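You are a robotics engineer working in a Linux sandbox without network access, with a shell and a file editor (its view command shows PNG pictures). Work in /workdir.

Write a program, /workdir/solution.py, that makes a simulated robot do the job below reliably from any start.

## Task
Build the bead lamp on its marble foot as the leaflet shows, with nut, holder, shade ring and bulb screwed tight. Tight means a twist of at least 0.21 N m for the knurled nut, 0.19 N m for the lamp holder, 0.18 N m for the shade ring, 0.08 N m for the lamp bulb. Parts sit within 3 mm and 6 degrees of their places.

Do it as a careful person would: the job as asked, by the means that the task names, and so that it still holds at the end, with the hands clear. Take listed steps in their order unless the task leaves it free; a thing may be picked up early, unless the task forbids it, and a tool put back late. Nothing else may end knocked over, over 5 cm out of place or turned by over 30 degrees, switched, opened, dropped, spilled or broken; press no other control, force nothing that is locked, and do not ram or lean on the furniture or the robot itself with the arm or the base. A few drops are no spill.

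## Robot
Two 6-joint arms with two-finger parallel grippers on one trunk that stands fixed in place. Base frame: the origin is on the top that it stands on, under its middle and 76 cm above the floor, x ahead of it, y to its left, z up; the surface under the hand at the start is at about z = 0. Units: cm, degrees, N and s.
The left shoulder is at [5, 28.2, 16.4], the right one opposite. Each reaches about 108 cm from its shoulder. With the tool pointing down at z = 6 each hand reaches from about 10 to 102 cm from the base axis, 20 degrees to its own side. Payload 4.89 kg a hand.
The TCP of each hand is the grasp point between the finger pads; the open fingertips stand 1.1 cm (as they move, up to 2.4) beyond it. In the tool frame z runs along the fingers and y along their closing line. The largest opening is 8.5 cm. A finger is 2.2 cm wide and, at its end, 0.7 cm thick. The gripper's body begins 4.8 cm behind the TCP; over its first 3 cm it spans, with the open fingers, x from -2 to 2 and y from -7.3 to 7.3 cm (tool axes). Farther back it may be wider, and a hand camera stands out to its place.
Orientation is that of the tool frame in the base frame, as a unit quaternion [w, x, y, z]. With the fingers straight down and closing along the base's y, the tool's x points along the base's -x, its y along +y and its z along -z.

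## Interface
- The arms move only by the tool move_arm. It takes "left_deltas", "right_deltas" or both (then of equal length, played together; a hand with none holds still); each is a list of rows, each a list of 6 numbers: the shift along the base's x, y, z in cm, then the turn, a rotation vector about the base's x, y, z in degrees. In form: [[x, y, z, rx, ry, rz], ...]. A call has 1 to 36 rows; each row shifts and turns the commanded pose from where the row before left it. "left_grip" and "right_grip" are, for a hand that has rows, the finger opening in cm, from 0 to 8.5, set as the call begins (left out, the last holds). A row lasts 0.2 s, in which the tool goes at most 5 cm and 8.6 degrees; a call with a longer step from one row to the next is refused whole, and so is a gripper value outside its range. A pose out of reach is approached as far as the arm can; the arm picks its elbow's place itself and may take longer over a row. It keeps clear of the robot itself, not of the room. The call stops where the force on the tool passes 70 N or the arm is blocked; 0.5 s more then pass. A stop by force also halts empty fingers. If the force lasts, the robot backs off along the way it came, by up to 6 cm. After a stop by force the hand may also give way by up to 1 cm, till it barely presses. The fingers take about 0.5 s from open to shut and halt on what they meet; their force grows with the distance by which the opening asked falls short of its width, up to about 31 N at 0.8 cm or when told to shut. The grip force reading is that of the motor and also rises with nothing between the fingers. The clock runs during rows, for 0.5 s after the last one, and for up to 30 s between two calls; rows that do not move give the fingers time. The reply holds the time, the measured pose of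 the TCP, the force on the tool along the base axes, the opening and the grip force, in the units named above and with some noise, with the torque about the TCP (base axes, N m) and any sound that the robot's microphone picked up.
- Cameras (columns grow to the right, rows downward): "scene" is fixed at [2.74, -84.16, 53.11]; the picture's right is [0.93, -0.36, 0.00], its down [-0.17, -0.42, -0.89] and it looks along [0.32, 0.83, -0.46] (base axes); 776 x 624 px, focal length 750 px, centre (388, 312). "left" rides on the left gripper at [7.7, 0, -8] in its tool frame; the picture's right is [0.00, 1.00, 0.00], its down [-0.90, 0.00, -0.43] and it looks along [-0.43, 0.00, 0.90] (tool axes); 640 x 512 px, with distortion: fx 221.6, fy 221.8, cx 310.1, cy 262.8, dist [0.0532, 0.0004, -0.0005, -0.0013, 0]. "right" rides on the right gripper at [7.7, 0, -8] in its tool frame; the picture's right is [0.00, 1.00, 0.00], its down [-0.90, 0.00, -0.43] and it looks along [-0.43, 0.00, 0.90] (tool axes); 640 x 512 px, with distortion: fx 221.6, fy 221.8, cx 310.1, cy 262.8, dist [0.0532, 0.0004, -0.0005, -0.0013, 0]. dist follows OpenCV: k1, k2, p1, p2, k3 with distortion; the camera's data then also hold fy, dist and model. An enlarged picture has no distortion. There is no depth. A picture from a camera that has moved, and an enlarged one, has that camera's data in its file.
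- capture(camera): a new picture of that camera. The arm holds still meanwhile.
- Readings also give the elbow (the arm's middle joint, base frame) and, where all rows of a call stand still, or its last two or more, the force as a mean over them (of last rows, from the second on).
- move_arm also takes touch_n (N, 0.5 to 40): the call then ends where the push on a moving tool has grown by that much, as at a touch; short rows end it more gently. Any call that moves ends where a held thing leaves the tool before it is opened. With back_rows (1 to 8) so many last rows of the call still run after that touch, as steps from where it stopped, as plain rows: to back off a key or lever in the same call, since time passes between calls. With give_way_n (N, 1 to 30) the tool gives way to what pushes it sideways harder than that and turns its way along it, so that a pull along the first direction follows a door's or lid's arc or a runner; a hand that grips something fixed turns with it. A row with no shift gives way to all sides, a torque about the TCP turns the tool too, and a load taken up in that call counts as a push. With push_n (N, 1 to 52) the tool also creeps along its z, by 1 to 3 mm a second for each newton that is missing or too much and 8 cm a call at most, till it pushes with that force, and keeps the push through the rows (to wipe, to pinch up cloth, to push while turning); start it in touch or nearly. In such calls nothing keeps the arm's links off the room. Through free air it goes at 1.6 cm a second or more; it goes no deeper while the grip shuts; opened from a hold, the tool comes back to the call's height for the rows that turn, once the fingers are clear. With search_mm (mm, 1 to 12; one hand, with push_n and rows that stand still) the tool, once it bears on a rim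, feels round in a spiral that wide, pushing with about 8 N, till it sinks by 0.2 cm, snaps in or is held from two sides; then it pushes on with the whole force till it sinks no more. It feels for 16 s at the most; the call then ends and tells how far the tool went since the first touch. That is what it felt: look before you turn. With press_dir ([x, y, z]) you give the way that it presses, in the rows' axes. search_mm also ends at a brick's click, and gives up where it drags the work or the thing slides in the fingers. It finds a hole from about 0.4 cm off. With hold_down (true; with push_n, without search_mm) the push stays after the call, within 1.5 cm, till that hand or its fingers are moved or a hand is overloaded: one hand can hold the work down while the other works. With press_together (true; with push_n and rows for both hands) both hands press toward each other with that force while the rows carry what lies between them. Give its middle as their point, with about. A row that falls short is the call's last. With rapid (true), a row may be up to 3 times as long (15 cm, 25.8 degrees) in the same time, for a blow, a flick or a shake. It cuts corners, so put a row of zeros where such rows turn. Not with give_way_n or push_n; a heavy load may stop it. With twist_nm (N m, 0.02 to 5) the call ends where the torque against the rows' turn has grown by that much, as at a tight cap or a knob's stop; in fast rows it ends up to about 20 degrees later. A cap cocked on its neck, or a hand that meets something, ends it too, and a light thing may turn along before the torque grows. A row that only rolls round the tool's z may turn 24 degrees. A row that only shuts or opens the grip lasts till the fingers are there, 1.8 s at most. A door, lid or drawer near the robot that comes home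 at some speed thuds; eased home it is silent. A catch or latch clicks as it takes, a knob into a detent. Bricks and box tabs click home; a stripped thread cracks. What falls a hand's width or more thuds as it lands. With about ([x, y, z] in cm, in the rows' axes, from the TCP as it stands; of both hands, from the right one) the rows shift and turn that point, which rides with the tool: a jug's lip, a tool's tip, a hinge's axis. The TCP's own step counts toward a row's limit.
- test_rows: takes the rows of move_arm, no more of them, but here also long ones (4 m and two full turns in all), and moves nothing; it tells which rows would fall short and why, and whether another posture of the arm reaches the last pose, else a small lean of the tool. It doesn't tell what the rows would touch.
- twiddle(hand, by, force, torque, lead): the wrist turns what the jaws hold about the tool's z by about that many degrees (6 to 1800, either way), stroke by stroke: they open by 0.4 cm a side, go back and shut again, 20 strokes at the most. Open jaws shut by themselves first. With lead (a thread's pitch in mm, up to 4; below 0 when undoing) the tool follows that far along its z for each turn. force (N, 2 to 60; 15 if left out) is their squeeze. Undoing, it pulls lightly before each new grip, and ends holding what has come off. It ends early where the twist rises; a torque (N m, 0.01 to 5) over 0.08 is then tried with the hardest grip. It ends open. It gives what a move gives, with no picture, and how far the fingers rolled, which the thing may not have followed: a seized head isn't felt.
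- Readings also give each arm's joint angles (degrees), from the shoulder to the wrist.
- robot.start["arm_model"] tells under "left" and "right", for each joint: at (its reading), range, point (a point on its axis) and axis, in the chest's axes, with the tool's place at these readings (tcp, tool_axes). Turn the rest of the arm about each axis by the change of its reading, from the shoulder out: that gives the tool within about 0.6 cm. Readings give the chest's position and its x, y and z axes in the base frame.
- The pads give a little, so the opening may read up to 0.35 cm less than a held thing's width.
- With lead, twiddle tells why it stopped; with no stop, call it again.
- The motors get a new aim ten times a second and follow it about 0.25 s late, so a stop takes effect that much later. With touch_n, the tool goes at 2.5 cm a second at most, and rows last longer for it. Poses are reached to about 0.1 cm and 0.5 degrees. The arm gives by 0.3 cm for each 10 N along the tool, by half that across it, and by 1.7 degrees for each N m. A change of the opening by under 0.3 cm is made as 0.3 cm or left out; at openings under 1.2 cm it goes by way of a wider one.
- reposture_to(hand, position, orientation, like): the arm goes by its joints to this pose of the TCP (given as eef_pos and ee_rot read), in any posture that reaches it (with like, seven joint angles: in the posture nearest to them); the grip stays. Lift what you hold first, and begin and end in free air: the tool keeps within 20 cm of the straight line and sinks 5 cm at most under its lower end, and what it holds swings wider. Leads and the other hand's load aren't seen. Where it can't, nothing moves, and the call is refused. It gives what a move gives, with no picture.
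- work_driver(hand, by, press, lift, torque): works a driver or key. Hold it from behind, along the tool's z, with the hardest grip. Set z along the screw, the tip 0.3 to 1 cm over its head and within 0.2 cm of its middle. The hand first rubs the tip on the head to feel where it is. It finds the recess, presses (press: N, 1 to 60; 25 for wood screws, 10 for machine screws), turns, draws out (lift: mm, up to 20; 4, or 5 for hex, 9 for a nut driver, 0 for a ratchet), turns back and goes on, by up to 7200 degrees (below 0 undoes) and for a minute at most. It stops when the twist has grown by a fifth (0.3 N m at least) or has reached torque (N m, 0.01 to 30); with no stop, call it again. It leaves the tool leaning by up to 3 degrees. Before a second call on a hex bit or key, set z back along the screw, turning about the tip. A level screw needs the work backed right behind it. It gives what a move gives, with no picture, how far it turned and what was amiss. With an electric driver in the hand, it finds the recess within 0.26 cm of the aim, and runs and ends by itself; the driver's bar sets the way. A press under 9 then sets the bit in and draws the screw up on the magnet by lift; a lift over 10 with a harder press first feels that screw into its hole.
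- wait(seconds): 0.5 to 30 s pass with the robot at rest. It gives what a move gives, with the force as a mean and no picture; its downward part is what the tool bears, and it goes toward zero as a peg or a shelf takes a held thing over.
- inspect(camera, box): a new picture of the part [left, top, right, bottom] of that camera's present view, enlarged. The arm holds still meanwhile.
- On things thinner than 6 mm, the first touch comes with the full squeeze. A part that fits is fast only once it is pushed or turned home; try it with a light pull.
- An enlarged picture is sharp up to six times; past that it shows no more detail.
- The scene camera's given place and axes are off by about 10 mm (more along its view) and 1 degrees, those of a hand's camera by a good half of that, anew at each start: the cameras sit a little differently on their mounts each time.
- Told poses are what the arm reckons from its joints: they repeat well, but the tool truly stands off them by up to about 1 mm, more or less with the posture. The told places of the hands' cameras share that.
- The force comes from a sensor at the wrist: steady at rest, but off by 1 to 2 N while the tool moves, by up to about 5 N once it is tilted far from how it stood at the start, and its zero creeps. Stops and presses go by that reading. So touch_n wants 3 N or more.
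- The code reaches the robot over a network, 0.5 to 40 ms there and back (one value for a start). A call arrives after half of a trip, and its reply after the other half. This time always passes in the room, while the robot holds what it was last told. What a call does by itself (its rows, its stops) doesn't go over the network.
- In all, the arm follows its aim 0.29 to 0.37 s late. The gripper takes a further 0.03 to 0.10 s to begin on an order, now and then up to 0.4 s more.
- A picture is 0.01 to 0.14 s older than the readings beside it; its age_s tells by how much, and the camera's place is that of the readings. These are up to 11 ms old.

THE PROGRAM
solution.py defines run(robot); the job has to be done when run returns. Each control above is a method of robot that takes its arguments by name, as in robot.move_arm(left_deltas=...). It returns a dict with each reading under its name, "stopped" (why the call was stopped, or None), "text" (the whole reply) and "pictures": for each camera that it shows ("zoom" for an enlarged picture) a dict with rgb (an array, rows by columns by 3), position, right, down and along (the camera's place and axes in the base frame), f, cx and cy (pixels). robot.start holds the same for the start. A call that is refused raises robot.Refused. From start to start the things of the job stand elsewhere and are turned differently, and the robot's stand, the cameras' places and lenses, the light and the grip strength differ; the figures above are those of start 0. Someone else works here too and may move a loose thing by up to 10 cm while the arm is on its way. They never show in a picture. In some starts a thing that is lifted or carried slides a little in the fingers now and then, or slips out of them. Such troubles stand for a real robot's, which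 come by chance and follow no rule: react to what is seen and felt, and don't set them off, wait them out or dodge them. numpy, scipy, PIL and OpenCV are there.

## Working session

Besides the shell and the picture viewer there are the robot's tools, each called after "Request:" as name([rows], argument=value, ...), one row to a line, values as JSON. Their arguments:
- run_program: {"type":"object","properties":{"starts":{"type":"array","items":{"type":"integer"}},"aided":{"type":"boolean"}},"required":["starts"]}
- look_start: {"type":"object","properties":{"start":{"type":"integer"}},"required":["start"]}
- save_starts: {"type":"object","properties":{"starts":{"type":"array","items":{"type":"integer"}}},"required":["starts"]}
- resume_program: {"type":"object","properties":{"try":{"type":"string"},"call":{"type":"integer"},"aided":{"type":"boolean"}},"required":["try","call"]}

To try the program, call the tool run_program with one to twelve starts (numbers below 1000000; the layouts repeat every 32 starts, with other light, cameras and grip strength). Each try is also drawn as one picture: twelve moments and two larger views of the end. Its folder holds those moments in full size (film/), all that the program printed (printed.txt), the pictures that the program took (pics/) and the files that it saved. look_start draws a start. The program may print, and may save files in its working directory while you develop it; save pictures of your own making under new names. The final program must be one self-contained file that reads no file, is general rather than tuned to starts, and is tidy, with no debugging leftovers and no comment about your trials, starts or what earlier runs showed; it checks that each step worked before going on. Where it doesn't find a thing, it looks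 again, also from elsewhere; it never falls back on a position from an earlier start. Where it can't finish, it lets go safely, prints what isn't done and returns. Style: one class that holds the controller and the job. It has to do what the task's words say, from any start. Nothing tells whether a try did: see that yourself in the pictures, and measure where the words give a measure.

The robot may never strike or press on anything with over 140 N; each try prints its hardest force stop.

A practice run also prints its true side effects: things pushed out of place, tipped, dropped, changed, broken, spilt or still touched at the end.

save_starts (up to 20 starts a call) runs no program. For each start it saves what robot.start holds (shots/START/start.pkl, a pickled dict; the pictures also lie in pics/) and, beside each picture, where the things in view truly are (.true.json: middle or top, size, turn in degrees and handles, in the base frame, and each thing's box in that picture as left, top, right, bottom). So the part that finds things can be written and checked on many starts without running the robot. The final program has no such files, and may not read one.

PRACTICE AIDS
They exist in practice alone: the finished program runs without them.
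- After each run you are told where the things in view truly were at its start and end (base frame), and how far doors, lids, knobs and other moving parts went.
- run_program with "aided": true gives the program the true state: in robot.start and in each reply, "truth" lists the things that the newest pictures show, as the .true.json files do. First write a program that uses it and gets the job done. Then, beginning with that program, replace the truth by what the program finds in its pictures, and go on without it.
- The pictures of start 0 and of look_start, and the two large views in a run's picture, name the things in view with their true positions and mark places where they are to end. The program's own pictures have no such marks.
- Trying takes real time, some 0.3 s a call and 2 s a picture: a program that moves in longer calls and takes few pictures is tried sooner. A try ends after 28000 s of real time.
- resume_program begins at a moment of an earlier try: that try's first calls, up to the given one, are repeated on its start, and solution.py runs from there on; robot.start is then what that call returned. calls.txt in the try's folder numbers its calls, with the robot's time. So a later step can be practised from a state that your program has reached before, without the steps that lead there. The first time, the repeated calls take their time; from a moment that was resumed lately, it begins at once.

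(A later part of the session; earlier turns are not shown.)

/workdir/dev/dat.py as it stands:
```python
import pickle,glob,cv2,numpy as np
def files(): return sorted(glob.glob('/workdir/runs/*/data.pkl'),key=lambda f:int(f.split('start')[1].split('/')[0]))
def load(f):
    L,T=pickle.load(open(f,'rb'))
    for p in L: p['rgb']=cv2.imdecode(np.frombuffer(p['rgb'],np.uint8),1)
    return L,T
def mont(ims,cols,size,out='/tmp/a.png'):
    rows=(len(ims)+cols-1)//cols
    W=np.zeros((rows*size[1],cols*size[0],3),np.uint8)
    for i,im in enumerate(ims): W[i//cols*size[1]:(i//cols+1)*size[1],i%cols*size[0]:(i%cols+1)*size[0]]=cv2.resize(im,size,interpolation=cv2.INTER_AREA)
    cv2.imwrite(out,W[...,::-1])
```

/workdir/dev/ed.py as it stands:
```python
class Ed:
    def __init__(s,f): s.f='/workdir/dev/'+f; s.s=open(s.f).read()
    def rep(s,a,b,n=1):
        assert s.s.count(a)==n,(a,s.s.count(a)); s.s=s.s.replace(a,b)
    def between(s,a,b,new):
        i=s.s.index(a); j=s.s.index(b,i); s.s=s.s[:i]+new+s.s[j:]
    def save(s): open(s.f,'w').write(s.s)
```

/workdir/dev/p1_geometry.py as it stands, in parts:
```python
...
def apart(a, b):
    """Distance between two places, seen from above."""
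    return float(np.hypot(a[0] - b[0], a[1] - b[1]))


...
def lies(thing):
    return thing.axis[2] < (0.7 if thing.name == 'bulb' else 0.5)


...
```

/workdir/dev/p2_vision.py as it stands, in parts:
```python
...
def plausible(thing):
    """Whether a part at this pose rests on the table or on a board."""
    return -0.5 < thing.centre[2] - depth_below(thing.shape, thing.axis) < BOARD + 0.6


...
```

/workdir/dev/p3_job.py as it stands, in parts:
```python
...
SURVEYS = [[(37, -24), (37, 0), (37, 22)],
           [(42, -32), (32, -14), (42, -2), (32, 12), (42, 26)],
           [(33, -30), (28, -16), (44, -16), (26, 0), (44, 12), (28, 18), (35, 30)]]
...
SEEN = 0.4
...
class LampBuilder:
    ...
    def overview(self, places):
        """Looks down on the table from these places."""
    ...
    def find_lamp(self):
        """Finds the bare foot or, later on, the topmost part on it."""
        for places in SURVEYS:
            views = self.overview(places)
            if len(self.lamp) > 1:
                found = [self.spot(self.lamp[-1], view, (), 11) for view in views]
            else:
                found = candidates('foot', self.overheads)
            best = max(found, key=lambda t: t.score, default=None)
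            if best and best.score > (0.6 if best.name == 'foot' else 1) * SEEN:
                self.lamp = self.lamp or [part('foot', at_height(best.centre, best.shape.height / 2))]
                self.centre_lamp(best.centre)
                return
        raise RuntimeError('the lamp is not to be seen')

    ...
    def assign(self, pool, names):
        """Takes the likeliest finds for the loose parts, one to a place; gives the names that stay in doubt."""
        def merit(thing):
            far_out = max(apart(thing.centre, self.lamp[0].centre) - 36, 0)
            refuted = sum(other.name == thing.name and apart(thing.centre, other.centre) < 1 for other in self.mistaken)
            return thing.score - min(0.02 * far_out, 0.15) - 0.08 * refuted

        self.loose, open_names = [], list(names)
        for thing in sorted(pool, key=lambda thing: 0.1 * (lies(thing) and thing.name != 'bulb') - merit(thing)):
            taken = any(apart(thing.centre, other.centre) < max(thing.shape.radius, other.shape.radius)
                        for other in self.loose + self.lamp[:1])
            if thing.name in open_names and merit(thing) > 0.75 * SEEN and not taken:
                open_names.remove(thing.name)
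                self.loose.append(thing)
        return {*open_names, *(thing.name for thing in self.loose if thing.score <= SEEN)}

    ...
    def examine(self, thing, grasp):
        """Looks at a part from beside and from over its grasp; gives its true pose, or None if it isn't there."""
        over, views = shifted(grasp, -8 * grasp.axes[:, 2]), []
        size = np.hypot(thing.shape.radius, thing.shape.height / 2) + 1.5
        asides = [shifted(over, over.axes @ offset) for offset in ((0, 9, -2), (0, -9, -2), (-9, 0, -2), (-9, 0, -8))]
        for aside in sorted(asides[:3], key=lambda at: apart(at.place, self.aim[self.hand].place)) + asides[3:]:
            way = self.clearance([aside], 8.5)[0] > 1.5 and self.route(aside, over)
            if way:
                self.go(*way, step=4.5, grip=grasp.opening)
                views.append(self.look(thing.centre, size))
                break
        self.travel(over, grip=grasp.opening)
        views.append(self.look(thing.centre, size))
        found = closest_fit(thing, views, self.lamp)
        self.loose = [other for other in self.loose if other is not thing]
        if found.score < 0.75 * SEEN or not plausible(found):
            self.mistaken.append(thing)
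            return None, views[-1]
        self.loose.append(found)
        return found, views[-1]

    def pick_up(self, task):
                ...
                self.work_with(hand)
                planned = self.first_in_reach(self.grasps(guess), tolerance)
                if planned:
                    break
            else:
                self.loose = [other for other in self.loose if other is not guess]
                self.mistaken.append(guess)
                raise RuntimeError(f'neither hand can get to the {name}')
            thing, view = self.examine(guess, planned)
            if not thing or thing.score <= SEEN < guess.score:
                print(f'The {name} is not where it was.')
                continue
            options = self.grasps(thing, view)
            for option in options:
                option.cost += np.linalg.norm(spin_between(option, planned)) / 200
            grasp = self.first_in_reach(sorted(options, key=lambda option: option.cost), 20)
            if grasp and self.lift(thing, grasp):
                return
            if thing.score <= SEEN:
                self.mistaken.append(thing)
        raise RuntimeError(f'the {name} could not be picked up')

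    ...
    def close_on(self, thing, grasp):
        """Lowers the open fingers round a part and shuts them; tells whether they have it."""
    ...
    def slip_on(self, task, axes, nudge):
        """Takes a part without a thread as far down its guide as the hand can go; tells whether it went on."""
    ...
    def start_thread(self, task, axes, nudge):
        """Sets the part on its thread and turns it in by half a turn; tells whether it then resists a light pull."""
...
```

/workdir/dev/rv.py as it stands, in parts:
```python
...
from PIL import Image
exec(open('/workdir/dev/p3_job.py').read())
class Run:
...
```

```bash
cd /workdir/dev; cat > /tmp/e.py <<'E'
import sys; sys.path.insert(0,'/workdir/dev')
from ed import Ed
e=Ed('p3_job.py')
e.rep("""        for places in SURVEYS:
            views = self.overview(places)
            for thing in self.loose:
""","""        here = np.clip(self.aim[self.hand].place[:2] + (6, 0), (24, -36), (44, 32))
        for places in SURVEYS:
            views = self.overview(places + [here] if wanted and places is SURVEYS[0] else places)
            for thing in self.loose:
""")
e.rep("""            far_out = max(apart(thing.centre, self.lamp[0].centre) - 36, 0)
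            refuted = sum(other.name == thing.name and apart(thing.centre, other.centre) < 1 for other in self.mistaken)
            return thing.score - min(0.02 * far_out, 0.15) - 0.08 * refuted

        self.loose, open_names = [], list(names)
        for thing in sorted(pool, key=lambda thing: 0.1 * (lies(thing) and thing.name != 'bulb') - merit(thing)):
""","""            far_out = np.clip([apart(thing.centre, self.lamp[0].centre) - 36, 2 * (thing.centre[0] - 48)], 0, 7).sum()
            refuted = sum(other.name == thing.name and apart(thing.centre, other.centre) < 1 for other in self.mistaken)
            return thing.score - 0.02 * far_out - 0.08 * refuted - 0.1 * (lies(thing) and thing.name != 'bulb')

        self.loose, open_names = [], list(names)
        for thing in sorted(pool, key=merit, reverse=True):
""")
e.rep("merit(thing) > 0.75 * SEEN and not taken","merit(thing) > 0.7 * SEEN and not taken")
e.rep("for thing in self.loose if thing.score <= SEEN)}","for thing in self.loose if merit(thing) <= SEEN)}")
e.rep("""        for aside in sorted(asides[:3]""","""        self.mistaken.append(thing)
        for aside in sorted(asides[:3]""")
e.save()
E
python /tmp/e.py; grep -n "mistaken" p3_job.py
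```

```text
117:        self.mistaken = []
439:            refuted = sum(other.name == thing.name and apart(thing.centre, other.centre) < 1 for other in self.mistaken)
535:        self.mistaken.append(thing)
547:            self.mistaken.append(thing)
567:                self.mistaken.append(guess)
580:                self.mistaken.append(thing)
```

```bash
cd /workdir/dev; cat > /tmp/e.py <<'E'
import sys; sys.path.insert(0,'/workdir/dev')
from ed import Ed
e=Ed('p3_job.py')
e.rep("""        self.mistaken.append(thing)
        for aside in sorted(asides[:3]""","""        thing.score = min(thing.score, SEEN)
        self.unconfirmed.append(thing)
        for aside in sorted(asides[:3]""")
e.rep("""not plausible(found):
            self.mistaken.append(thing)
            return None, views[-1]
""","""not plausible(found):
            return None, views[-1]
        if found.score > SEEN:
            self.unconfirmed.pop()
""")
e.rep("""            if thing.score <= SEEN:
                self.mistaken.append(thing)
""","")
e.rep("""            thing, view = self.examine(guess, planned)
            if not thing or thing.score <= SEEN < guess.score:
""","""            was_clear = guess.score > SEEN
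            thing, view = self.examine(guess, planned)
            if not thing or was_clear and thing.score <= SEEN:
""")
e.rep("""            refuted = sum(other.name == thing.name and apart(thing.centre, other.centre) < 1 for other in self.mistaken)
            return thing.score - 0.02 * far_out - 0.08 * refuted""","""            refuted = sum(apart(thing.centre, other.centre) < 1.5 for other in self.unconfirmed
                          if other.name == thing.name)
            return thing.score - 0.02 * far_out - 0.08 * refuted""")
e.rep("self.mistaken = []","self.unconfirmed = []")
e.rep("self.mistaken.append(guess)","self.unconfirmed.append(guess)")
e.save()
E
python /tmp/e.py; grep -n "mistaken" p3_job.py hook.py; cd ..; grep -a -H "left the tool" runs/0[123]*/printed.txt | sed -E 's/printed.txt:.*\[([0-9]+)\|[0-9]+\] +act/ \1/' | cut -c1-130; ls runs | cut -d_ -f1 | uniq -c | tr '\n' ' '; ls dev
```

```text
runs/018_start5/printed.txt:picked t278.7 p[28.95, -10.13, 5.32] F[1.0, 0.3, 0.0] M[-0.04, 0.15, 0.01] o3.15/18.3 j6 34.4 | right 
runs/019_start37/printed.txt:picked t8.7 p[28.95, -10.13, 5.35] F[-0.3, 0.4, 0.5] M[-0.08, -0.02, 0.0] o3.08/24.0 j6 34.4 | right 
runs/019_start37/printed.txt:lift t9.6 p[28.96, -10.13, 5.93] F[-0.2, 0.3, -0.4] M[-0.04, -0.05, -0.01] o3.08/17.3 j6 34.4 | right
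runs/019_start37/printed.txt:picked t29.3 p[29.01, -10.17, 5.89] F[-0.8, 0.7, 0.4] M[-0.09, -0.12, 0.01] o3.15/13.2 j6 34.1 | righ
runs/019_start5/printed.txt:picked t8.4 p[28.97, -10.12, 5.38] F[0.5, -0.6, 1.6] M[0.05, 0.14, 0.02] o3.15/5.9 j6 34.4 | right joi
runs/019_start5/printed.txt:lift t10.0 p[29.05, -10.15, 6.4] F[0.6, 0.1, -0.3] M[-0.01, 0.05, 0.0] o3.15/6.9 j6 34.3 | right joint
runs/021_start33/ 1034 move_arm right [32.97, 2.12, 20.27] F [0.7, -0.2, 0.1] Mz -0.04 o 0.0 stopped in row 3 (right hand): the he
runs/021_start37/ 91 move_arm right [36.72, -9.72, 6.19] F [-0.2, 0.3, -0.9] Mz 0.02 o 0.37 stopped in row 4 (right hand): the hel
runs/021_start37/ 1326 move_arm right [36.0, -18.98, 7.69] F [0.1, 0.0, 0.0] Mz 0.0 o 0.0 stopped in row 5 (right hand): the held 
runs/021_start42/ 1217 move_arm right [32.68, 3.79, 20.72] F [0.3, -0.3, -0.1] Mz 0.01 o 0.0 stopped in row 2 (right hand): the he
runs/024_start51/ 2816 move_arm right [32.11, -0.75, 21.15] F [0.0, 0.4, -0.2] Mz 0.04 o 6.96 stopped in row 3 (right hand): the h
runs/024_start51/printed.txt:Setback: stopped in row 3 (right hand): the held thing left the tool; the commanded pose is now the m
runs/028_start73/ 127 move_arm right [36.09, 10.62, 8.66] F [-0.2, -0.1, 0.6] Mz -0.01 o 0.0 stopped in row 9 (right hand): the he
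runs/028_start73/printed.txt:Setback: stopped in row 9 (right hand): the held thing left the tool; the commanded pose is now the m
runs/029_start67/ 489 move_arm right [42.53, 16.46, 7.45] F [-0.6, -1.7, -0.6] Mz 0.04 o 0.0 stopped in row 23 (right hand): the h
runs/029_start67/printed.txt:FAILED stopped in row 23 (right hand): the held thing left the tool; the commanded pose is now the me
runs/031_start135/ 1463 move_arm right [35.83, -26.58, 7.63] F [0.0, -0.1, 0.8] Mz -0.03 o 0.0 stopped in row 5 (right hand): the 
runs/031_start143/ 487 move_arm right [31.82, 2.33, 15.5] F [0.4, -0.3, 0.1] Mz -0.01 o 0.0 stopped in row 2 (right hand): the hel
runs/032_start169/ 311 move_arm right [17.04, -3.03, 6.57] F [-1.0, -0.2, -0.6] Mz -0.01 o 0.0 stopped in row 4 (right hand): the 
runs/032_start179/ 143 move_arm right [38.39, -9.77, 3.16] F [0.0, -0.3, 0.7] Mz -0.01 o 0.0 stopped in row 5 (right hand): the he
runs/032_start190/ 129 move_arm right [40.52, -11.32, 3.14] F [0.0, -0.2, 0.8] Mz 0.02 o 0.0 stopped in row 5 (right hand): the he
      1 002       1 004       1 005       1 006       1 007       1 008       1 009       1 010       1 011       1 012       1 013       1 014       1 015       6 016       1 017       1 018       2 019       1 020       4 021       2 022       2 023       8 024       1 025       1 026       1 027       2 028       2 029       8 030      12 031      12 032 NOTES.md
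a_.py
bt.py
bulbonly.py
bulbtest.py
cal_test.py
dat.py
e1.py
e2.py
e3.py
e4.py
e5.py
e6.py
e7.py
e8.py
e9.py
e_.py
ed.py
hook.py
lib0.py
mk.sh
nutlib.py
p1_032.py
p1_geometry.py
p1_geometry_030.py
p2_032.py
p2_vision.py
p2_vision_030.py
p3_032.py
p3_job.py
p3_job_021.py
p3_job_024.py
p3_job_030.py
probe.py
reg.py
rv.py
shadetest.py
short.py
st.py
st2.py
stats.py
t1.py
t2.py
t3.py
toppletest.py
vt.py
```

```bash
cd /workdir; for r in 032_start179 032_start190 031_start143 031_start135; do echo == $r; grep -a -B4 -A6 "left the tool" runs/$r/printed.txt | sed -E 's/  +/ /g' | cut -c1-230; done; cat dev/toppletest.py dev/short.py
```

```text
== 032_start179
[66|110] calibrate [] -> None right [-0.24 0.1 0.26 -0.57 -0.38 0.39]
[74|133] find_lamp [] -> None <foot [32.13 -0.7 6.55] t0.0 s0.00>
[124|372] survey [] -> None spacer(18,23 t16 s0.80) ring(24,-12 t1 s0.78) spacer(19,-3 t5 s0.74) bulb(31,-11 t1 s0.72) nut(20,29 t16 s0.70) shade(41,-30 t0 s0.68) red bead(15,30 t3 s0.61) dish(29,-31 t2 s0.60) collar(38,-10 t1 s0.
[135|390] examine [<collar [38.43 -9.67 1.41] t1.4 s0.58>, <[38.43 -9.67 3.22] yaw30 lean0>] -> [<collar [38.37 -9.74 1.35] t0.0 s0.75>, <v>] TRUE d[-0.13 -0.04 -0.05] t0
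[143|413] act move_arm right [38.39, -9.77, 3.16] F [0.0, -0.3, 0.7] Mz -0.01 o 0.0 stopped in row 5 (right hand): the held thing left the tool; the commanded pose is now the measured one
[143|413] close_on [<collar [38.37 -9.74 1.35] t0.0 s0.75>, <[38.37 -9.74 3.15] yaw30 lean0>] -> False right o0.0 None
[151|430] examine [<collar [38.37 -9.74 1.35] t0.0 s0.75>, <[38.37 -9.74 3.15] yaw-15 lean0>] -> [None, <v>] 
The collar is not where it was.
[160|452] survey [collar] -> None spacer(18,23 t16 s0.81) ring(24,-12 t1 s0.77) spacer(19,-3 t5 s0.74) bulb(31,-11 t1 s0.73) nut(20,29 t16 s0.68) shade(41,-30 t0 s0.67) dish(29,-31 t2 s0.56) lid(41,-20 t1 s0.56) collar(35,-14 t2 s
[171|469] examine [<collar [ 35.01 -14.22 1.34] t1.7 s0.55>, <[ 35.01 -14.22 3.16] yaw-15 lean0>] -> [<collar [ 34.98 -14.22 1.35] t0.0 s0.72>, <v>] TRUE d[-0.02 -0.02 -0.05] t0
[178|481] close_on [<collar [ 34.98 -14.22 1.35] t0.0 s0.72>, <[ 34.98 -14.22 3.15] yaw-15 lean0>] -> True right o4.16 <collar [0.02 0. 1.84] t0.1 s0.72>
== 032_start190
[68|110] calibrate [] -> None right [ 0.37 0.68 1.14 -0.06 -0.12 -0. ]
[77|124] find_lamp [] -> None <foot [34.69 -2.12 6.55] t0.0 s0.00>
[85|302] survey [] -> None bulb(33,-13 t3 s0.78) ring(24,-21 t1 s0.78) nut(21,29 t16 s0.78) spacer(24,-2 t3 s0.69) holder(23,17 t0 s0.63) spacer(26,29 t11 s0.60) collar(41,-11 t18 s0.58) dish(30,-33 t9 s0.57) teal bead(28,7 t29 s0
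[120|346] examine [<collar [ 40.64 -11.35 1.56] t18.5 s0.58>, <[ 40.62 -11.37 3.54] yaw45 lean0>] -> [<collar [ 40.48 -11.32 1.35] t0.0 s0.76>, <v>] TRUE d[-0.12 0.08 -0.05] t0
[129|370] act move_arm right [40.52, -11.32, 3.14] F [0.0, -0.2, 0.8] Mz 0.02 o 0.0 stopped in row 5 (right hand): the held thing left the tool; the commanded pose is now the measured one
[129|370] close_on [<collar [ 40.48 -11.32 1.35] t0.0 s0.76>, <[ 40.48 -11.32 3.15] yaw45 lean0>] -> False right o0.0 None
[138|389] examine [<collar [ 40.48 -11.32 1.35] t0.0 s0.76>, <[ 40.48 -11.32 3.15] yaw-15 lean0>] -> [None, <v>] 
The collar is not where it was.
[146|407] survey [collar] -> None ring(24,-21 t1 s0.79) nut(21,29 t16 s0.79) bulb(33,-13 t3 s0.79) spacer(24,-2 t3 s0.70) spacer(26,29 t11 s0.64) holder(23,17 t0 s0.63) collar(38,-17 t1 s0.60) shade(22,-11 t9 s0.58) teal bead(28,7
[155|421] examine [<collar [ 37.68 -16.76 1.53] t1.3 s0.60>, <[ 37.68 -16.76 3.34] yaw-0 lean0>] -> [<collar [ 37.64 -16.6 1.35] t0.0 s0.77>, <v>] TRUE d[-0.06 0.1 -0.05] t0
[165|438] close_on [<collar [ 37.64 -16.6 1.35] t0.0 s0.77>, <[ 37.64 -16.6 3.15] yaw-0 lean0>] -> True right o4.16 <collar [-0. 0. 1.86] t0.1 s0.77>
== 031_start143
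[479|1133] spot [<red bead [31.68 1.87 10.35] t0.0 s0.00>] -> <red bead [31.63 1.93 10.35] t0.0 s0.69> 
[479|1133] sight_guide [nut] -> True [31.66 1.93] TRUE d[0.06 0.03 0.05] t0
[483|1159] lifting_force [] -> -1.10 
[486|1183] act move_arm right [31.82, 2.34, 15.26] F [2.9, -1.2, 2.1] Mz 0.03 o 2.64 stopped in row 15 (right hand): touch; the commanded pose now lies on the row's line, as far along as the tool got
[487|1188] act move_arm right [31.82, 2.33, 15.5] F [0.4, -0.3, 0.1] Mz -0.01 o 0.0 stopped in row 2 (right hand): the held thing left the tool; the commanded pose is now the measured one
[490|1203] lifting_force [] -> -0.10 
[492|1219] lifting_force [] -> -0.60 
[494|1235] lifting_force [] -> -0.50 
[494|1235] start_thread [nut] -> False 13.10
Setback: the nut has slipped out
[513|1315] spot [<nut [31.66 1.93 12.6 ] t0.0 s0.00>] -> <nut [31.71 1.84 12.6 ] t0.0 s0.70> 
== 031_start135
[1447|5042] in_place [shade] -> True <shade [31.16 -7.68 17.55] t0.2 s0.71> TRUE d[-0.04 0.02 -0.05] t0
shade: done
[1452|5051] examine [<lid [ 35.95 -26.67 2.23] t1.2 s0.56>, <[ 35.96 -26.67 4.76] yaw-0 lean0>] -> [<lid [ 35.89 -26.59 2.15] t0.0 s0.57>, <v>] TRUE d[-0.01 0.01 -0.05] t0
[1461|5063] close_on [<lid [ 35.89 -26.59 2.15] t0.0 s0.57>, <[ 35.89 -26.59 4.67] yaw-0 lean0>] -> True right o1.6 <lid [0.02 0. 2.49] t0.2 s0.57>
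[1463|5065] act move_arm right [35.83, -26.58, 7.63] F [0.0, -0.1, 0.8] Mz -0.03 o 0.0 stopped in row 5 (right hand): the held thing left the tool; the commanded pose is now the measured one
[1471|5078] examine [<lid [ 35.89 -26.59 2.15] t0.0 s0.57>, <[ 35.89 -26.59 4.67] yaw-60 lean0>] -> [<lid [ 35.76 -26.58 2.15] t0.0 s0.55>, <v>] TRUE d[-0.04 0.02 -0.05] t0
[1480|5089] close_on [<lid [ 35.76 -26.58 2.15] t0.0 s0.55>, <[ 35.76 -26.58 4.67] yaw-60 lean0>] -> True right o1.57 <lid [0. 0. 2.52] t0.3 s0.55>
[1486|5102] sight_load [] -> <lid [0.01 0.05 2.52] t0.3 s0.61> TRUE d[-0.11 0.09 -0.06] t0
[1486|5104] spot [<shade [31.14 -7.72 17.6 ] t0.0 s0.00>] -> <shade [31.16 -7.67 17.6 ] t0.0 s0.77> 
[1486|5104] sight_guide [lid] -> True [31.16 -7.67] TRUE d[-0.04 0.03 0. ] t0
[1494|5118] act move_arm right [31.16, -7.74, 24.42] F [-0.5, -0.2, 1.8] Mz 0.01 o 1.57 stopped in row 16 (right hand): touch; the commanded pose now lies on the row's line, as far along as the tool got

# dev: topple parts on purpose, then let the program stand them up again
_holds=LampBuilder.holds; _rs=righting_slant
def _topple(self,task,twice=False):
    global righting_slant
    def holds(s,thing):
        H=_holds(s,thing)
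        if lies(thing):
            H=[h for h in H if (thing.axis@h.axes)[2]>0.4 and (thing.axis@h.axes)[0]<0]
            for h in H: h.drawback=-5*(thing.axis@h.axes)[2]
            return H
        H=[h for h in H if abs(h.axes[2,0])<0.01]
        for h in H: h.axes=h.axes@turn(Y,-30)
        return H
    for k in range(1+twice):
        LampBuilder.holds=holds
        try: self.persist(self.pick_up,task)
        finally: LampBuilder.holds=_holds
        righting_slant=lambda a:(56-8*k,0)
        try: self.set_down()
        finally: righting_slant=_rs
    self.loose=[t for t in self.loose if t.name!=task.name]
def _run3(self):
    self.persist(self.prepare)
    odd=self.lamp[0].centre[1]>-5
    for k,twice in ([(7,0),(9,0),(11,0)] if odd else [(7,1),(6,0),(11,0)]):
        task=LEAFLET[k]; self.to_do=[task]
        try:
            _topple(self,task,twice); print('TOPPLED',task.name)
            self.persist(self.fetch,task,downward(0)); print('RIGHTED',task.name)
            self.set_down()
        except RuntimeError as t:
            print('FAILED',t); self.take_stock()
            if self.held: self.release()
    self.withdraw()
LampBuilder.run=_run3
del LEAFLET[3:]
```

```bash
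cd /workdir; cat > /tmp/a.py <<'E'
import re,glob,collections,numpy as np
D=collections.defaultdict(list)
for f in sorted(glob.glob('runs/032*/printed.txt')):
    for l in open(f,errors='ignore'):
        m=re.search(r'sight_load \[\] -> <([a-z ]+) \[(.*?)\] t([\d.]+) s([\d.]+)>\s+TRUE d\[(.*?)\] t(\d+)',l)
        if m:
            d=np.array(m[5].split(),float); D[m[1]].append((f[14:17],np.array(m[2].split(),float),float(m[3]),float(m[4]),d,int(m[6])))
for k,v in D.items():
    e=np.array([np.hypot(*x[4][:2]) for x in v]); print(k,len(v),'xy',np.median(e).round(2),e.max().round(2),'z',np.abs([x[4][2] for x in v]).max())
    for x in v:
        if np.hypot(*x[4][:2])>0.17 or abs(x[4][2])>0.15 or abs(x[2]-x[5])>1.5: print('    ',*x)
E
python /tmp/a.py; grep -a -c "slip_on.*False" runs/032*/printed.txt; grep -a -c "start_thread.*False" runs/032*/printed.txt;  grep -a -c "close_on.*False" runs/032*/printed.txt
```

```text
dish 11 xy 0.09 0.18 z 0.09
     161 [-0.04 -3.86  2.15] 0.7 0.6 [0.16 0.09 0.07] 0
     190 [-0.   -3.78  2.3 ] 0.2 0.54 [-0.05  0.17 -0.07] 0
shade 11 xy 0.13 0.19 z 0.09
     165 [-0.06  0.03  1.99] 0.3 0.67 [ 0.18  0.05 -0.06] 0
     176 [ 0.13 -0.1   2.01] 0.1 0.69 [-0.1  -0.14 -0.04] 0
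     190 [0.15 0.17 1.88] 0.4 0.71 [-0.07  0.18  0.09] 0
lid 11 xy 0.09 0.19 z 0.15
     161 [0.07 0.06 2.43] 0.7 0.57 [0.17 0.07 0.09] 0
     190 [0.03 0.15 2.41] 1.3 0.61 [-0.06  0.18  0.15] 0
runs/032_start151/printed.txt:0
runs/032_start161/printed.txt:0
runs/032_start163/printed.txt:0
runs/032_start165/printed.txt:1
runs/032_start169/printed.txt:0
runs/032_start170/printed.txt:0
runs/032_start175/printed.txt:0
runs/032_start176/printed.txt:0
runs/032_start179/printed.txt:0
runs/032_start182/printed.txt:0
runs/032_start188/printed.txt:0
runs/032_start190/printed.txt:0
runs/032_start151/printed.txt:0
runs/032_start161/printed.txt:0
runs/032_start163/printed.txt:0
runs/032_start165/printed.txt:0
runs/032_start169/printed.txt:0
runs/032_start170/printed.txt:0
runs/032_start175/printed.txt:0
runs/032_start176/printed.txt:0
runs/032_start179/printed.txt:0
runs/032_start182/printed.txt:0
runs/032_start188/printed.txt:0
runs/032_start190/printed.txt:3
runs/032_start151/printed.txt:0
runs/032_start161/printed.txt:0
runs/032_start163/printed.txt:0
runs/032_start165/printed.txt:1
runs/032_start169/printed.txt:0
runs/032_start170/printed.txt:1
runs/032_start175/printed.txt:2
runs/032_start176/printed.txt:0
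runs/032_start179/printed.txt:1
runs/032_start182/printed.txt:0
runs/032_start188/printed.txt:1
runs/032_start190/printed.txt:1
```

```bash
cd /workdir; grep -a -B9 -A1 "start_thread.*False" runs/032_start190/printed.txt | sed -E 's/  +/ /g; s/; the commanded.*//' | cut -c1-200; echo; grep -a -B5 -A6 "slip_on.*False" runs/032_start165/printed.txt | sed -E 's/  +/ /g; s/; the commanded.*//' | cut -c1-200; echo; grep -a -B2 -A2 "close_on.*False" runs/032_start175/printed.txt | sed -E 's/  +/ /g; s/; the commanded.*//' | cut -c1-220
```

```text
[452|992] sight_load [False] -> <nut [0.24 0.13 2.18] t0.5 s0.74> TRUE d[-0.13 -0.19 0.37] t0
[452|993] spot [<red bead [34.65 -1.99 10.35] t0.0 s0.00>] -> <red bead [34.64 -2.05 10.35] t0.0 s0.76> 
[452|993] sight_guide [nut] -> True [34.59 -2.08] TRUE d[-0.11 0.02 0.05] t0
[461|1017] act move_arm left [36.04, 3.34, 3.79] F [-7.2, 1.9, 29.7] Mz -0.1 o 0.0 
[463|1031] sight_load [False] -> <nut [0.23 0.14 2.18] t0.5 s0.71> TRUE d[-0.17 -0.22 0.38] t1
[463|1036] spot [<red bead [34.59 -2.08 10.35] t0.0 s0.00>] -> <red bead [34.61 -2.11 10.35] t0.0 s0.77> 
[463|1036] sight_guide [nut] -> True [34.58 -2.09] TRUE d[-0.12 0.01 0.05] t0
[467|1064] lifting_force [] -> -1.00 
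[469|1073] act move_arm right [34.67, -1.86, 16.12] F [-0.7, 0.5, -0.6] Mz 0.01 o 2.76 stopped in row 6 (right hand): touch
[469|1073] start_thread [nut] -> False 13.44
[474|1109] sight_load [True] -> <nut [0.21 0.14 2.18] t0.5 s0.71> TRUE d[-0.2 -0.16 0.39] t1
[474|1113] spot [<red bead [34.58 -2.09 10.35] t0.0 s0.00>] -> <red bead [34.6 -2.12 10.35] t0.0 s0.73> 
[474|1113] sight_guide [nut] -> True [34.58 -2.16] TRUE d[-0.12 -0.06 0.05] t0
[478|1140] lifting_force [] -> -0.80 
[480|1152] act move_arm right [34.74, -2.03, 16.05] F [-0.5, 0.1, -0.6] Mz 0.01 o 2.76 stopped in row 7 (right hand): touch
[480|1152] start_thread [nut] -> False 13.37
[485|1191] sight_load [True] -> <nut [0.08 0.14 2.35] t1.9 s0.74> TRUE d[-0.14 -0.04 0.2 ] t0
[485|1194] spot [<red bead [34.58 -2.16 10.35] t0.0 s0.00>] -> <red bead [34.6 -2.13 10.35] t0.0 s0.75> 
[485|1194] sight_guide [nut] -> True [34.58 -2.16] TRUE d[-0.12 -0.06 0.05] t0
[489|1216] lifting_force [] -> -0.70 
[491|1229] act move_arm right [34.83, -1.96, 16.06] F [-0.9, -0.1, -0.8] Mz 0.01 o 2.76 stopped in row 8 (right hand): touch
[491|1229] start_thread [nut] -> False 13.21
[496|1264] sight_load [True] -> <nut [0.07 0.16 2.35] t1.9 s0.72> TRUE d[-0.19 -0.07 0.18] t0

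[267|666] close_on [<teal bead [22.3 8.58 1.9 ] t0.0 s0.65>, <[22.3 8.58 3.12] yaw-45 lean0>] -> True right o4.28 <teal bead [0.02 0. 1.23] t0.2 s0.65>
[273|679] sight_load [False] -> <teal bead [-0.09 0.02 1.23] t0.2 s0.53> TRUE d[ 0.09 -0.05 -0.03] t0
[273|681] spot [<spacer [32.18 0.27 5.95] t0.0 s0.00>] -> <spacer [32.21 0.24 5.95] t0.0 s0.73> 
[273|681] sight_guide [teal bead] -> True [32.21 0.24] TRUE d[ 0.01 0.04 -0.05] t0
[278|692] act move_arm right [32.14, 0.25, 15.22] F [-0.4, 0.0, -0.4] Mz -0.01 o 4.28 stopped in row 11 (right hand): touch
[278|692] slip_on [teal bead] -> False 12.89
[284|704] sight_load [True] -> <teal bead [-0.1 0.01 1.23] t0.2 s0.53> TRUE d[ 0.08 0. -0.04] t1
[284|706] spot [<spacer [32.21 0.24 5.95] t0.0 s0.00>] -> <spacer [32.26 0.24 5.95] t0.0 s0.73> 
[284|706] sight_guide [teal bead] -> True [32.23 0.23] TRUE d[ 0.03 0.03 -0.05] t0
[294|733] slip_on [teal bead] -> True 6.40
[300|741] spot [<teal bead [32.23 0.23 7.5 ] t0.0 s0.00>] -> <teal bead [32.21 0.25 7.5 ] t0.0 s0.66> 
[302|746] spot [<teal bead [32.23 0.23 7.5 ] t0.0 s0.00>] -> <teal bead [32.18 0.27 7.5 ] t0.0 s0.68> 

red bead: done
[355|781] examine [<nut [17.9 16.8 0.94] t21.2 s0.59>, <[17.85 16.81 3.28] yaw-60 lean0>] -> [<nut [17.9 16.86 1.05] t19.1 s0.67>, <v>] TRUE d[-0. 0.06 0.05] t22
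[363|795] close_on [<nut [17.9 16.86 1.05] t19.1 s0.67>, <[17.85 16.86 3.37] yaw-60 lean0>] -> False right o0.0 None
[374|813] examine [<nut [17.9 16.86 1.05] t19.1 s0.67>, <[17.85 16.86 3.37] yaw60 lean0>] -> [<nut [15.93 16.01 0.5 ] t0.0 s0.65>, <v>] TRUE d[-0.07 0.01 0. ] t0
[380|821] act move_arm right [15.9, 15.96, 2.94] F [-0.7, -0.3, 1.2] Mz 0.01 o 4.55 stopped in row 5 (right hand): touch
[380|821] close_on [<nut [15.93 16.01 0.5 ] t0.0 s0.65>, <[15.93 16.01 2.65] yaw45 lean0>] -> False right o4.55 None
[390|839] examine [<nut [15.93 16.01 0.5 ] t0.0 s0.65>, <[15.93 16.01 2.65] yaw-60 lean0>] -> [<nut [16. 16.04 0.5 ] t0.0 s0.62>, <v>] TRUE d[-0. 0.04 0. ] t0
[401|858] close_on [<nut [16. 16.04 0.5 ] t0.0 s0.62>, <[15.42 15.89 2.65] yaw15 lean0>] -> True right o2.76 <nut [-0.61 0. 2.14] t0.0 s0.62>
```

```bash
cd /workdir; grep -a -E "sight_load|close_on|examine|start_thread" runs/032_start190/printed.txt | sed -E 's/  +/ /g; s/; the commanded.*//; s/(examine|close_on) .* ->/\1/' | cut -c1-200; sed -n '/^\[496/,/nut: done/p' runs/032_start190/printed.txt | sed -E 's/  +/ /g; s/; the commanded.*//' | cut -c1-200
```

```text
[120|346] examine [<collar [ 40.48 -11.32 1.35] t0.0 s0.76>, <v>] TRUE d[-0.12 0.08 -0.05] t0
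[129|370] close_on False right o0.0 None
[138|389] examine [None, <v>] 
[155|421] examine [<collar [ 37.64 -16.6 1.35] t0.0 s0.77>, <v>] TRUE d[-0.06 0.1 -0.05] t0
[165|438] close_on True right o4.16 <collar [-0. 0. 1.86] t0.1 s0.77>
[170|451] sight_load [False] -> <collar [-0.09 0.16 1.86] t0.1 s0.53> TRUE d[-0.02 0.15 -0.03] t0
[194|493] examine [<oak bead [ 32.27 -22.75 2.1 ] t0.0 s0.59>, <v>] TRUE d[-0.13 0.05 0. ] t0
[202|506] close_on True right o5.43 <oak bead [-0.03 0. 0.81] t0.3 s0.59>
[208|520] sight_load [False] -> <oak bead [0.03 0.15 0.66] t0.9 s0.64> TRUE d[-0.1 0.17 0.15] t0
[232|564] examine [<spacer [24.23 -1.65 1.25] t0.0 s0.83>, <v>] TRUE d[ 0.03 0.15 -0.05] t0
[240|580] close_on True right o2.37 <spacer [-0.05 0. 2.08] t0.4 s0.83>
[246|593] sight_load [False] -> <spacer [-0.15 0.16 2.08] t0.4 s0.69> TRUE d[ 0.02 0.23 -0.01] t1
[270|642] examine [<teal bead [27.55 7.45 1.63] t26.8 s0.61>, <v>] TRUE d[-0.05 0.05 0.03] t27
[278|656] close_on True right o4.24 <teal bead [0.04 0. 1.54] t26.7 s0.61>
[296|689] examine [<teal bead [36.6 12.25 1.1 ] t0.0 s0.60>, <v>] TRUE d[-0.1 0.15 0. ] t0
[304|703] close_on True right o4.24 <teal bead [0.04 0. 1.22] t0.4 s0.60>
[310|717] sight_load [False] -> <teal bead [-0.05 0.19 1.22] t0.4 s0.52> TRUE d[0.06 0.21 0.05] t1
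[335|766] examine [<spacer [25.86 29.14 0.89] t21.7 s0.73>, <v>] TRUE d[-0.04 0.14 -0.01] t22
[345|782] close_on True right o2.31 <spacer [0. 0. 2.44] t21.4 s0.73>
[364|817] examine [<spacer [37.41 12. 0.45] t0.0 s0.68>, <v>] TRUE d[-0.09 0.1 -0.05] t0
[372|829] close_on True right o2.31 <spacer [0.01 0. 2.09] t0.2 s0.68>
[378|844] sight_load [False] -> <spacer [-0.07 0.16 2.09] t0.2 s0.68> TRUE d[-0.01 0.21 0.02] t0
[401|895] examine [<red bead [21.88 22.9 1.65] t0.0 s0.71>, <v>] TRUE d[-0.12 0.1 -0.05] t0
[409|908] close_on True right o3.48 <red bead [0.01 0. 1.59] t0.3 s0.71>
[415|920] sight_load [False] -> <red bead [0.03 0.17 1.59] t0.3 s0.59> TRUE d[ 0.03 0.17 -0. ] t1
[438|962] examine [<nut [21.44 29.12 1.3 ] t0.0 s0.74>, <v>] TRUE d[0.04 0.12 0. ] t0
[446|976] close_on True right o2.81 <nut [0.07 0. 2.18] t0.5 s0.74>
[452|992] sight_load [False] -> <nut [0.24 0.13 2.18] t0.5 s0.74> TRUE d[-0.13 -0.19 0.37] t0
[463|1031] sight_load [False] -> <nut [0.23 0.14 2.18] t0.5 s0.71> TRUE d[-0.17 -0.22 0.38] t1
[469|1073] start_thread [nut] -> False 13.44
[474|1109] sight_load [True] -> <nut [0.21 0.14 2.18] t0.5 s0.71> TRUE d[-0.2 -0.16 0.39] t1
[480|1152] start_thread [nut] -> False 13.37
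[485|1191] sight_load [True] -> <nut [0.08 0.14 2.35] t1.9 s0.74> TRUE d[-0.14 -0.04 0.2 ] t0
[491|1229] start_thread [nut] -> False 13.21
[496|1264] sight_load [True] -> <nut [0.07 0.16 2.35] t1.9 s0.72> TRUE d[-0.19 -0.07 0.18] t0
[516|1400] start_thread [nut] -> True 12.19
[851|3037] examine [<holder [22.49 16.76 2.4 ] t0.0 s0.58>, <v>] TRUE d[-0.11 0.06 0. ] t0
[859|3059] close_on True right o2.73 <holder [-0.04 0. 2.53] t0.3 s0.58>
[865|3079] sight_load [False] -> <holder [-0.07 0.15 2.53] t0.3 s0.49> TRUE d[-0.15 0.06 0.02] t0
[877|3126] sight_load [False] -> <holder [-0.06 0.13 2.53] t0.3 s0.50> TRUE d[-0.2 -0.02 0.03] t0
[897|3251] start_thread [holder] -> True 12.87
[1012|3881] examine [<dish [ 29.74 -32.59 1.4 ] t0.0 s0.68>, <v>] TRUE d[0.04 0.11 0. ] t0
[1020|3897] close_on True right o0.36 <dish [-0.02 -3.95 2.3 ] t0.2 s0.68>
[1027|3918] sight_load [False] -> <dish [-0.02 -3.8 2.3 ] t0.2 s0.54> TRUE d[0.02 0.11 0. ] t1
[1038|3944] sight_load [] -> <dish [-0. -3.78 2.3 ] t0.2 s0.54> TRUE d[-0.05 0.17 -0.07] t0
[1053|3982] examine [<ring [ 23.97 -20.84 1.6 ] t0.0 s0.73>, <v>] TRUE d[-0.13 -0.04 0. ] t0
[1062|3999] close_on True right o3.95 <ring [0. 0. 2.06] t0.2 s0.73>
[1068|4015] sight_load [False] -> <ring [0. 0.11 1.93] t0.7 s0.68> TRUE d[-0.1 0.05 0.04] t0
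[1080|4051] sight_load [False] -> <ring [0.03 0.16 1.93] t0.7 s0.67> TRUE d[-0.16 0.01 0.12] t0
[1100|4150] start_thread [ring] -> True 14.49
[1217|4714] examine [<bulb [ 32.87 -12.71 3.6 ] t0.0 s0.84>, <v>] TRUE d[-0.13 0.09 -0. ] t0
[1226|4729] close_on True right o3.04 <bulb [-0.03 0. 2.05] t0.3 s0.84>
[1232|4741] sight_load [False] -> <bulb [0.03 0.12 1.97] t2.5 s0.64> TRUE d[-0.11 -0.03 0.09] t2
[1243|4783] sight_load [False] -> <bulb [0.02 0.08 1.97] t2.5 s0.69> TRUE d[-0.14 0.02 0.02] t2
[1263|4879] start_thread [bulb] -> True 14.57
[1388|5427] examine [<shade [ 22.17 -11.43 4.3 ] t8.2 s0.76>, <v>] TRUE d[-0.03 0.17 0.1 ] t8
[1398|5447] close_on True right o7.36 <shade [-0.32 0. 1.97] t8.3 s0.76>
[1420|5498] examine [<shade [37.69 11.96 3.7 ] t0.0 s0.64>, <v>] TRUE d[-0.01 0.06 0. ] t0
[1429|5515] close_on True right o7.41 <shade [0.06 0. 1.99] t0.3 s0.64>
[1435|5530] sight_load [False] -> <shade [0.11 0.16 1.88] t0.4 s0.64> TRUE d[-0.07 0.21 0.08] t0
[1444|5552] sight_load [] -> <shade [0.15 0.17 1.88] t0.4 s0.71> TRUE d[-0.07 0.18 0.09] t0
[1459|5586] examine [<lid [ 45.69 -37.45 1.98] t11.2 s0.56>, <v>] TRUE d[0.09 0.05 0.08] t11
[1468|5604] close_on True right o1.56 <lid [0.15 0. 2.54] t11.2 s0.56>
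[1492|5656] examine [<lid [36.99 12.01 1.35] t0.0 s0.59>, <v>] TRUE d[-0.01 0.11 -0.05] t0
[1500|5669] close_on True right o1.61 <lid [-0.01 0. 2.52] t0.3 s0.59>
[1506|5682] sight_load [False] -> <lid [0.02 0.2 2.41] t1.3 s0.62> TRUE d[-0.06 0.23 0.13] t0
[1514|5703] sight_load [] -> <lid [0.03 0.15 2.41] t1.3 s0.61> TRUE d[-0.06 0.18 0.15] t0
[496|1264] sight_load [True] -> <nut [0.07 0.16 2.35] t1.9 s0.72> TRUE d[-0.19 -0.07 0.18] t0
[496|1267] spot [<red bead [34.58 -2.16 10.35] t0.0 s0.00>] -> <red bead [34.6 -2.15 10.35] t0.0 s0.73> 
[496|1267] sight_guide [nut] -> True [34.59 -2.17] TRUE d[-0.11 -0.07 0.05] t0
[501|1290] lifting_force [] -> -0.80 
[504|1313] act move_arm right [34.7, -2.06, 15.13] F [-0.5, -0.3, -0.5] Mz 0.02 o 2.76 stopped in row 14 (right hand): touch
[510|1353] act move_arm right [34.63, -2.19, 15.02] F [9.7, 1.2, 3.3] Mz 0.02 o 2.76 
[512|1370] lifting_force [] -> -2.70 
[515|1392] lifting_force [] -> -8.10 
[516|1400] start_thread [nut] -> True 12.19
[583|1858] act twiddle right [34.57, -2.15, 13.66] F [-1.1, -0.4, -0.6] Mz 0.01 o 4.16 fingers rolled: 900.0 strokes: 6
[646|2174] act twiddle right [34.57, -2.14, 13.74] F [-0.8, 0.0, -0.7] Mz -0.02 o 4.16 fingers rolled: 900.0 strokes: 6
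[672|2275] act twiddle right [34.5, -2.15, 13.94] F [-1.1, -0.1, -0.7] Mz -0.01 o 4.16 fingers rolled: 127.0 strokes: 3 stopped: the twist at the wrist rose to the torque asked for
0.00 0.08 0.02 0.05 0.05 -0.01 0.09 0.09 0.09 0.16 0.13 0.16 0.16 0.21 0.23 0.24 0.26 0.27 0.28 0.27 0.25 0.26 0.20 0.14 0.09 -0.02 0.17 0.21 0.27 0.25 0.25 0.28 nut: bears a twist of 0.28 N m
[837|2995] spot [<nut [34.59 -2.17 11.7 ] t0.0 s0.00>] -> <nut [34.39 -1.98 11.7 ] t0.0 s0.69> 
[839|3005] spot [<nut [34.59 -2.17 11.7 ] t0.0 s0.00>] -> <nut [34.33 -1.97 11.7 ] t0.0 s0.65> 
[839|3006] in_place [nut] -> True <nut [34.33 -2. 11.77] t2.0 s0.66> TRUE d[-0.07 0.1 0.07] t0
nut: done
```

```bash
cd /workdir/dev; cat vt.py; cat st2.py
```

```text
import sys,time,pickle,os
from dat import *
exec(open('/workdir/dev/p1_geometry.py').read()+open('/workdir/dev/p2_vision.py').read())
np.set_printoptions(precision=2,suppress=True,linewidth=170)
NAME={'lamp collar':'collar','lamp spacer':'spacer','knurled nut':'nut','lamp holder':'holder','shade dish':'dish','shade ring':'ring','lamp bulb':'bulb','opal shade':'shade','shade lid':'lid','lamp foot':'foot','oak bead':'oak bead','teal bead':'teal bead','red bead':'red bead'}
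def mk(p,table=None):
    return Record(tone=tones(p['rgb']),rgb=p['rgb'],blurred={},eye=np.array(p['position']),axes=np.array([p['right'],p['down'],p['along']]),f=p['f'],middle=np.array([p['cx'],p['cy']])-.5,hand=Record(place=p['pose'][0],axes=p['pose'][1],opening=p['opening']) if 'pose' in p else None,table=table,tag=p.get('tag'))
def data(f):
    L,T=load(f)
    table=np.median(np.concatenate([tones(p['rgb'])[::8,::8].reshape(-1,3) for p in L if p['tag']=='survey']),axis=0)
    V=[mk(p,table) for p in L]
    F=np.array([t for t in T if t['name']=='lamp foot'][0]['centre'])
    c=f.replace('data.pkl','cal.npy')
    if not os.path.exists(c):
        e,res=mounting_error([v for v in V if v.tag=='calib'],F); print('cal',e,res); np.save(c,e)
    e=np.load(c)
    return [remounted(v,e) for v in V],[t for t in T if t['name'] in NAME and not(t['name']=='lid')]
def draw(v,things,others=(),im=None):
    im=v.rgb.copy() if im is None else im
    for t in things:
        P,_=edges(v,t,others,56)
        for u in project(v,P):
            if abs(u).max()<5000: cv2.circle(im,tuple((u*16).astype(int)),20 if v.f>700 else 6,(0,255,0),-1,cv2.LINE_AA,4)
    return im
from rv import *
D=pickle.load(open('/tmp/st0.pkl','rb'))+pickle.load(open('/tmp/st1.pkl','rb'))
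def moved(a,b): return angle(a[1],b[1])>3 or abs(a[0][2]-b[0][2])>0.27
def old(F):
    s=max(F[1:],key=lambda f:f[2]); return s if s[2]>(0.8 if moved(s,F[0]) else 1.2)*F[0][2] else F[0]
def new(k1,k2,power=0):
    def f(F):
        m=lambda f:f[3]*f[2]**power
        s=max(F[1:],key=m); return s if m(s)>(k1 if moved(s,F[0]) else k2)*m(F[0]) else F[0]
    return f
def rep(tag,rule,show=False):
    bad=[];E=[]
    for d in D:
        f=rule(d['fits']); e=f[0]-d['true']['centre']; dt=abs(angle(f[1],UP)-d['true']['tilt']); E.append((np.hypot(*e[:2]),abs(e[2]),dt))
        if dt>2.8 or abs(e[2])>0.22 or np.hypot(*e[:2])>0.21 or f[2]<0.4: bad.append(f"{d['run'][-3:]} {d['n']} {d['name']} e{e.round(2)} est{angle(f[1],UP):.1f} true{d['true']['tilt']} s{f[2]:.2f} x{f[3]:.1f} steady s{d['fits'][0][2]:.2f} x{d['fits'][0][3]:.1f} best x{max(g[3] for g in d['fits']):.1f}")
    print(tag,len(bad),np.sqrt((np.array(E)**2).mean(axis=0)).round(3))
    if show: print('\n'.join(bad))
rep('old',old); rep('steady',lambda F:F[0])
for p in (0,):
  for k in ((1,1),(1,1.1),(1.05,1.05),(1.1,1.1),(1.15,1.15),(1.2,1.2),(1.3,1.3),(1.1,1.3),(1.5,1.5)): rep((k,p),new(*k,p))
rep('1.15',new(1.15,1.15),True)
def nw(F): return max(F,key=lambda f:f[3]/(1+0.1*np.linalg.norm(f[0]-F[0][0])+(0 if f is F[0] else 0.1)))
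rep('final',nw,True)
import collections
S=collections.defaultdict(list)
for d in D: S[d['name']].append(round(nw(d['fits'])[2],2))
for k,v in S.items(): print(k,sorted(v)[:4])
```

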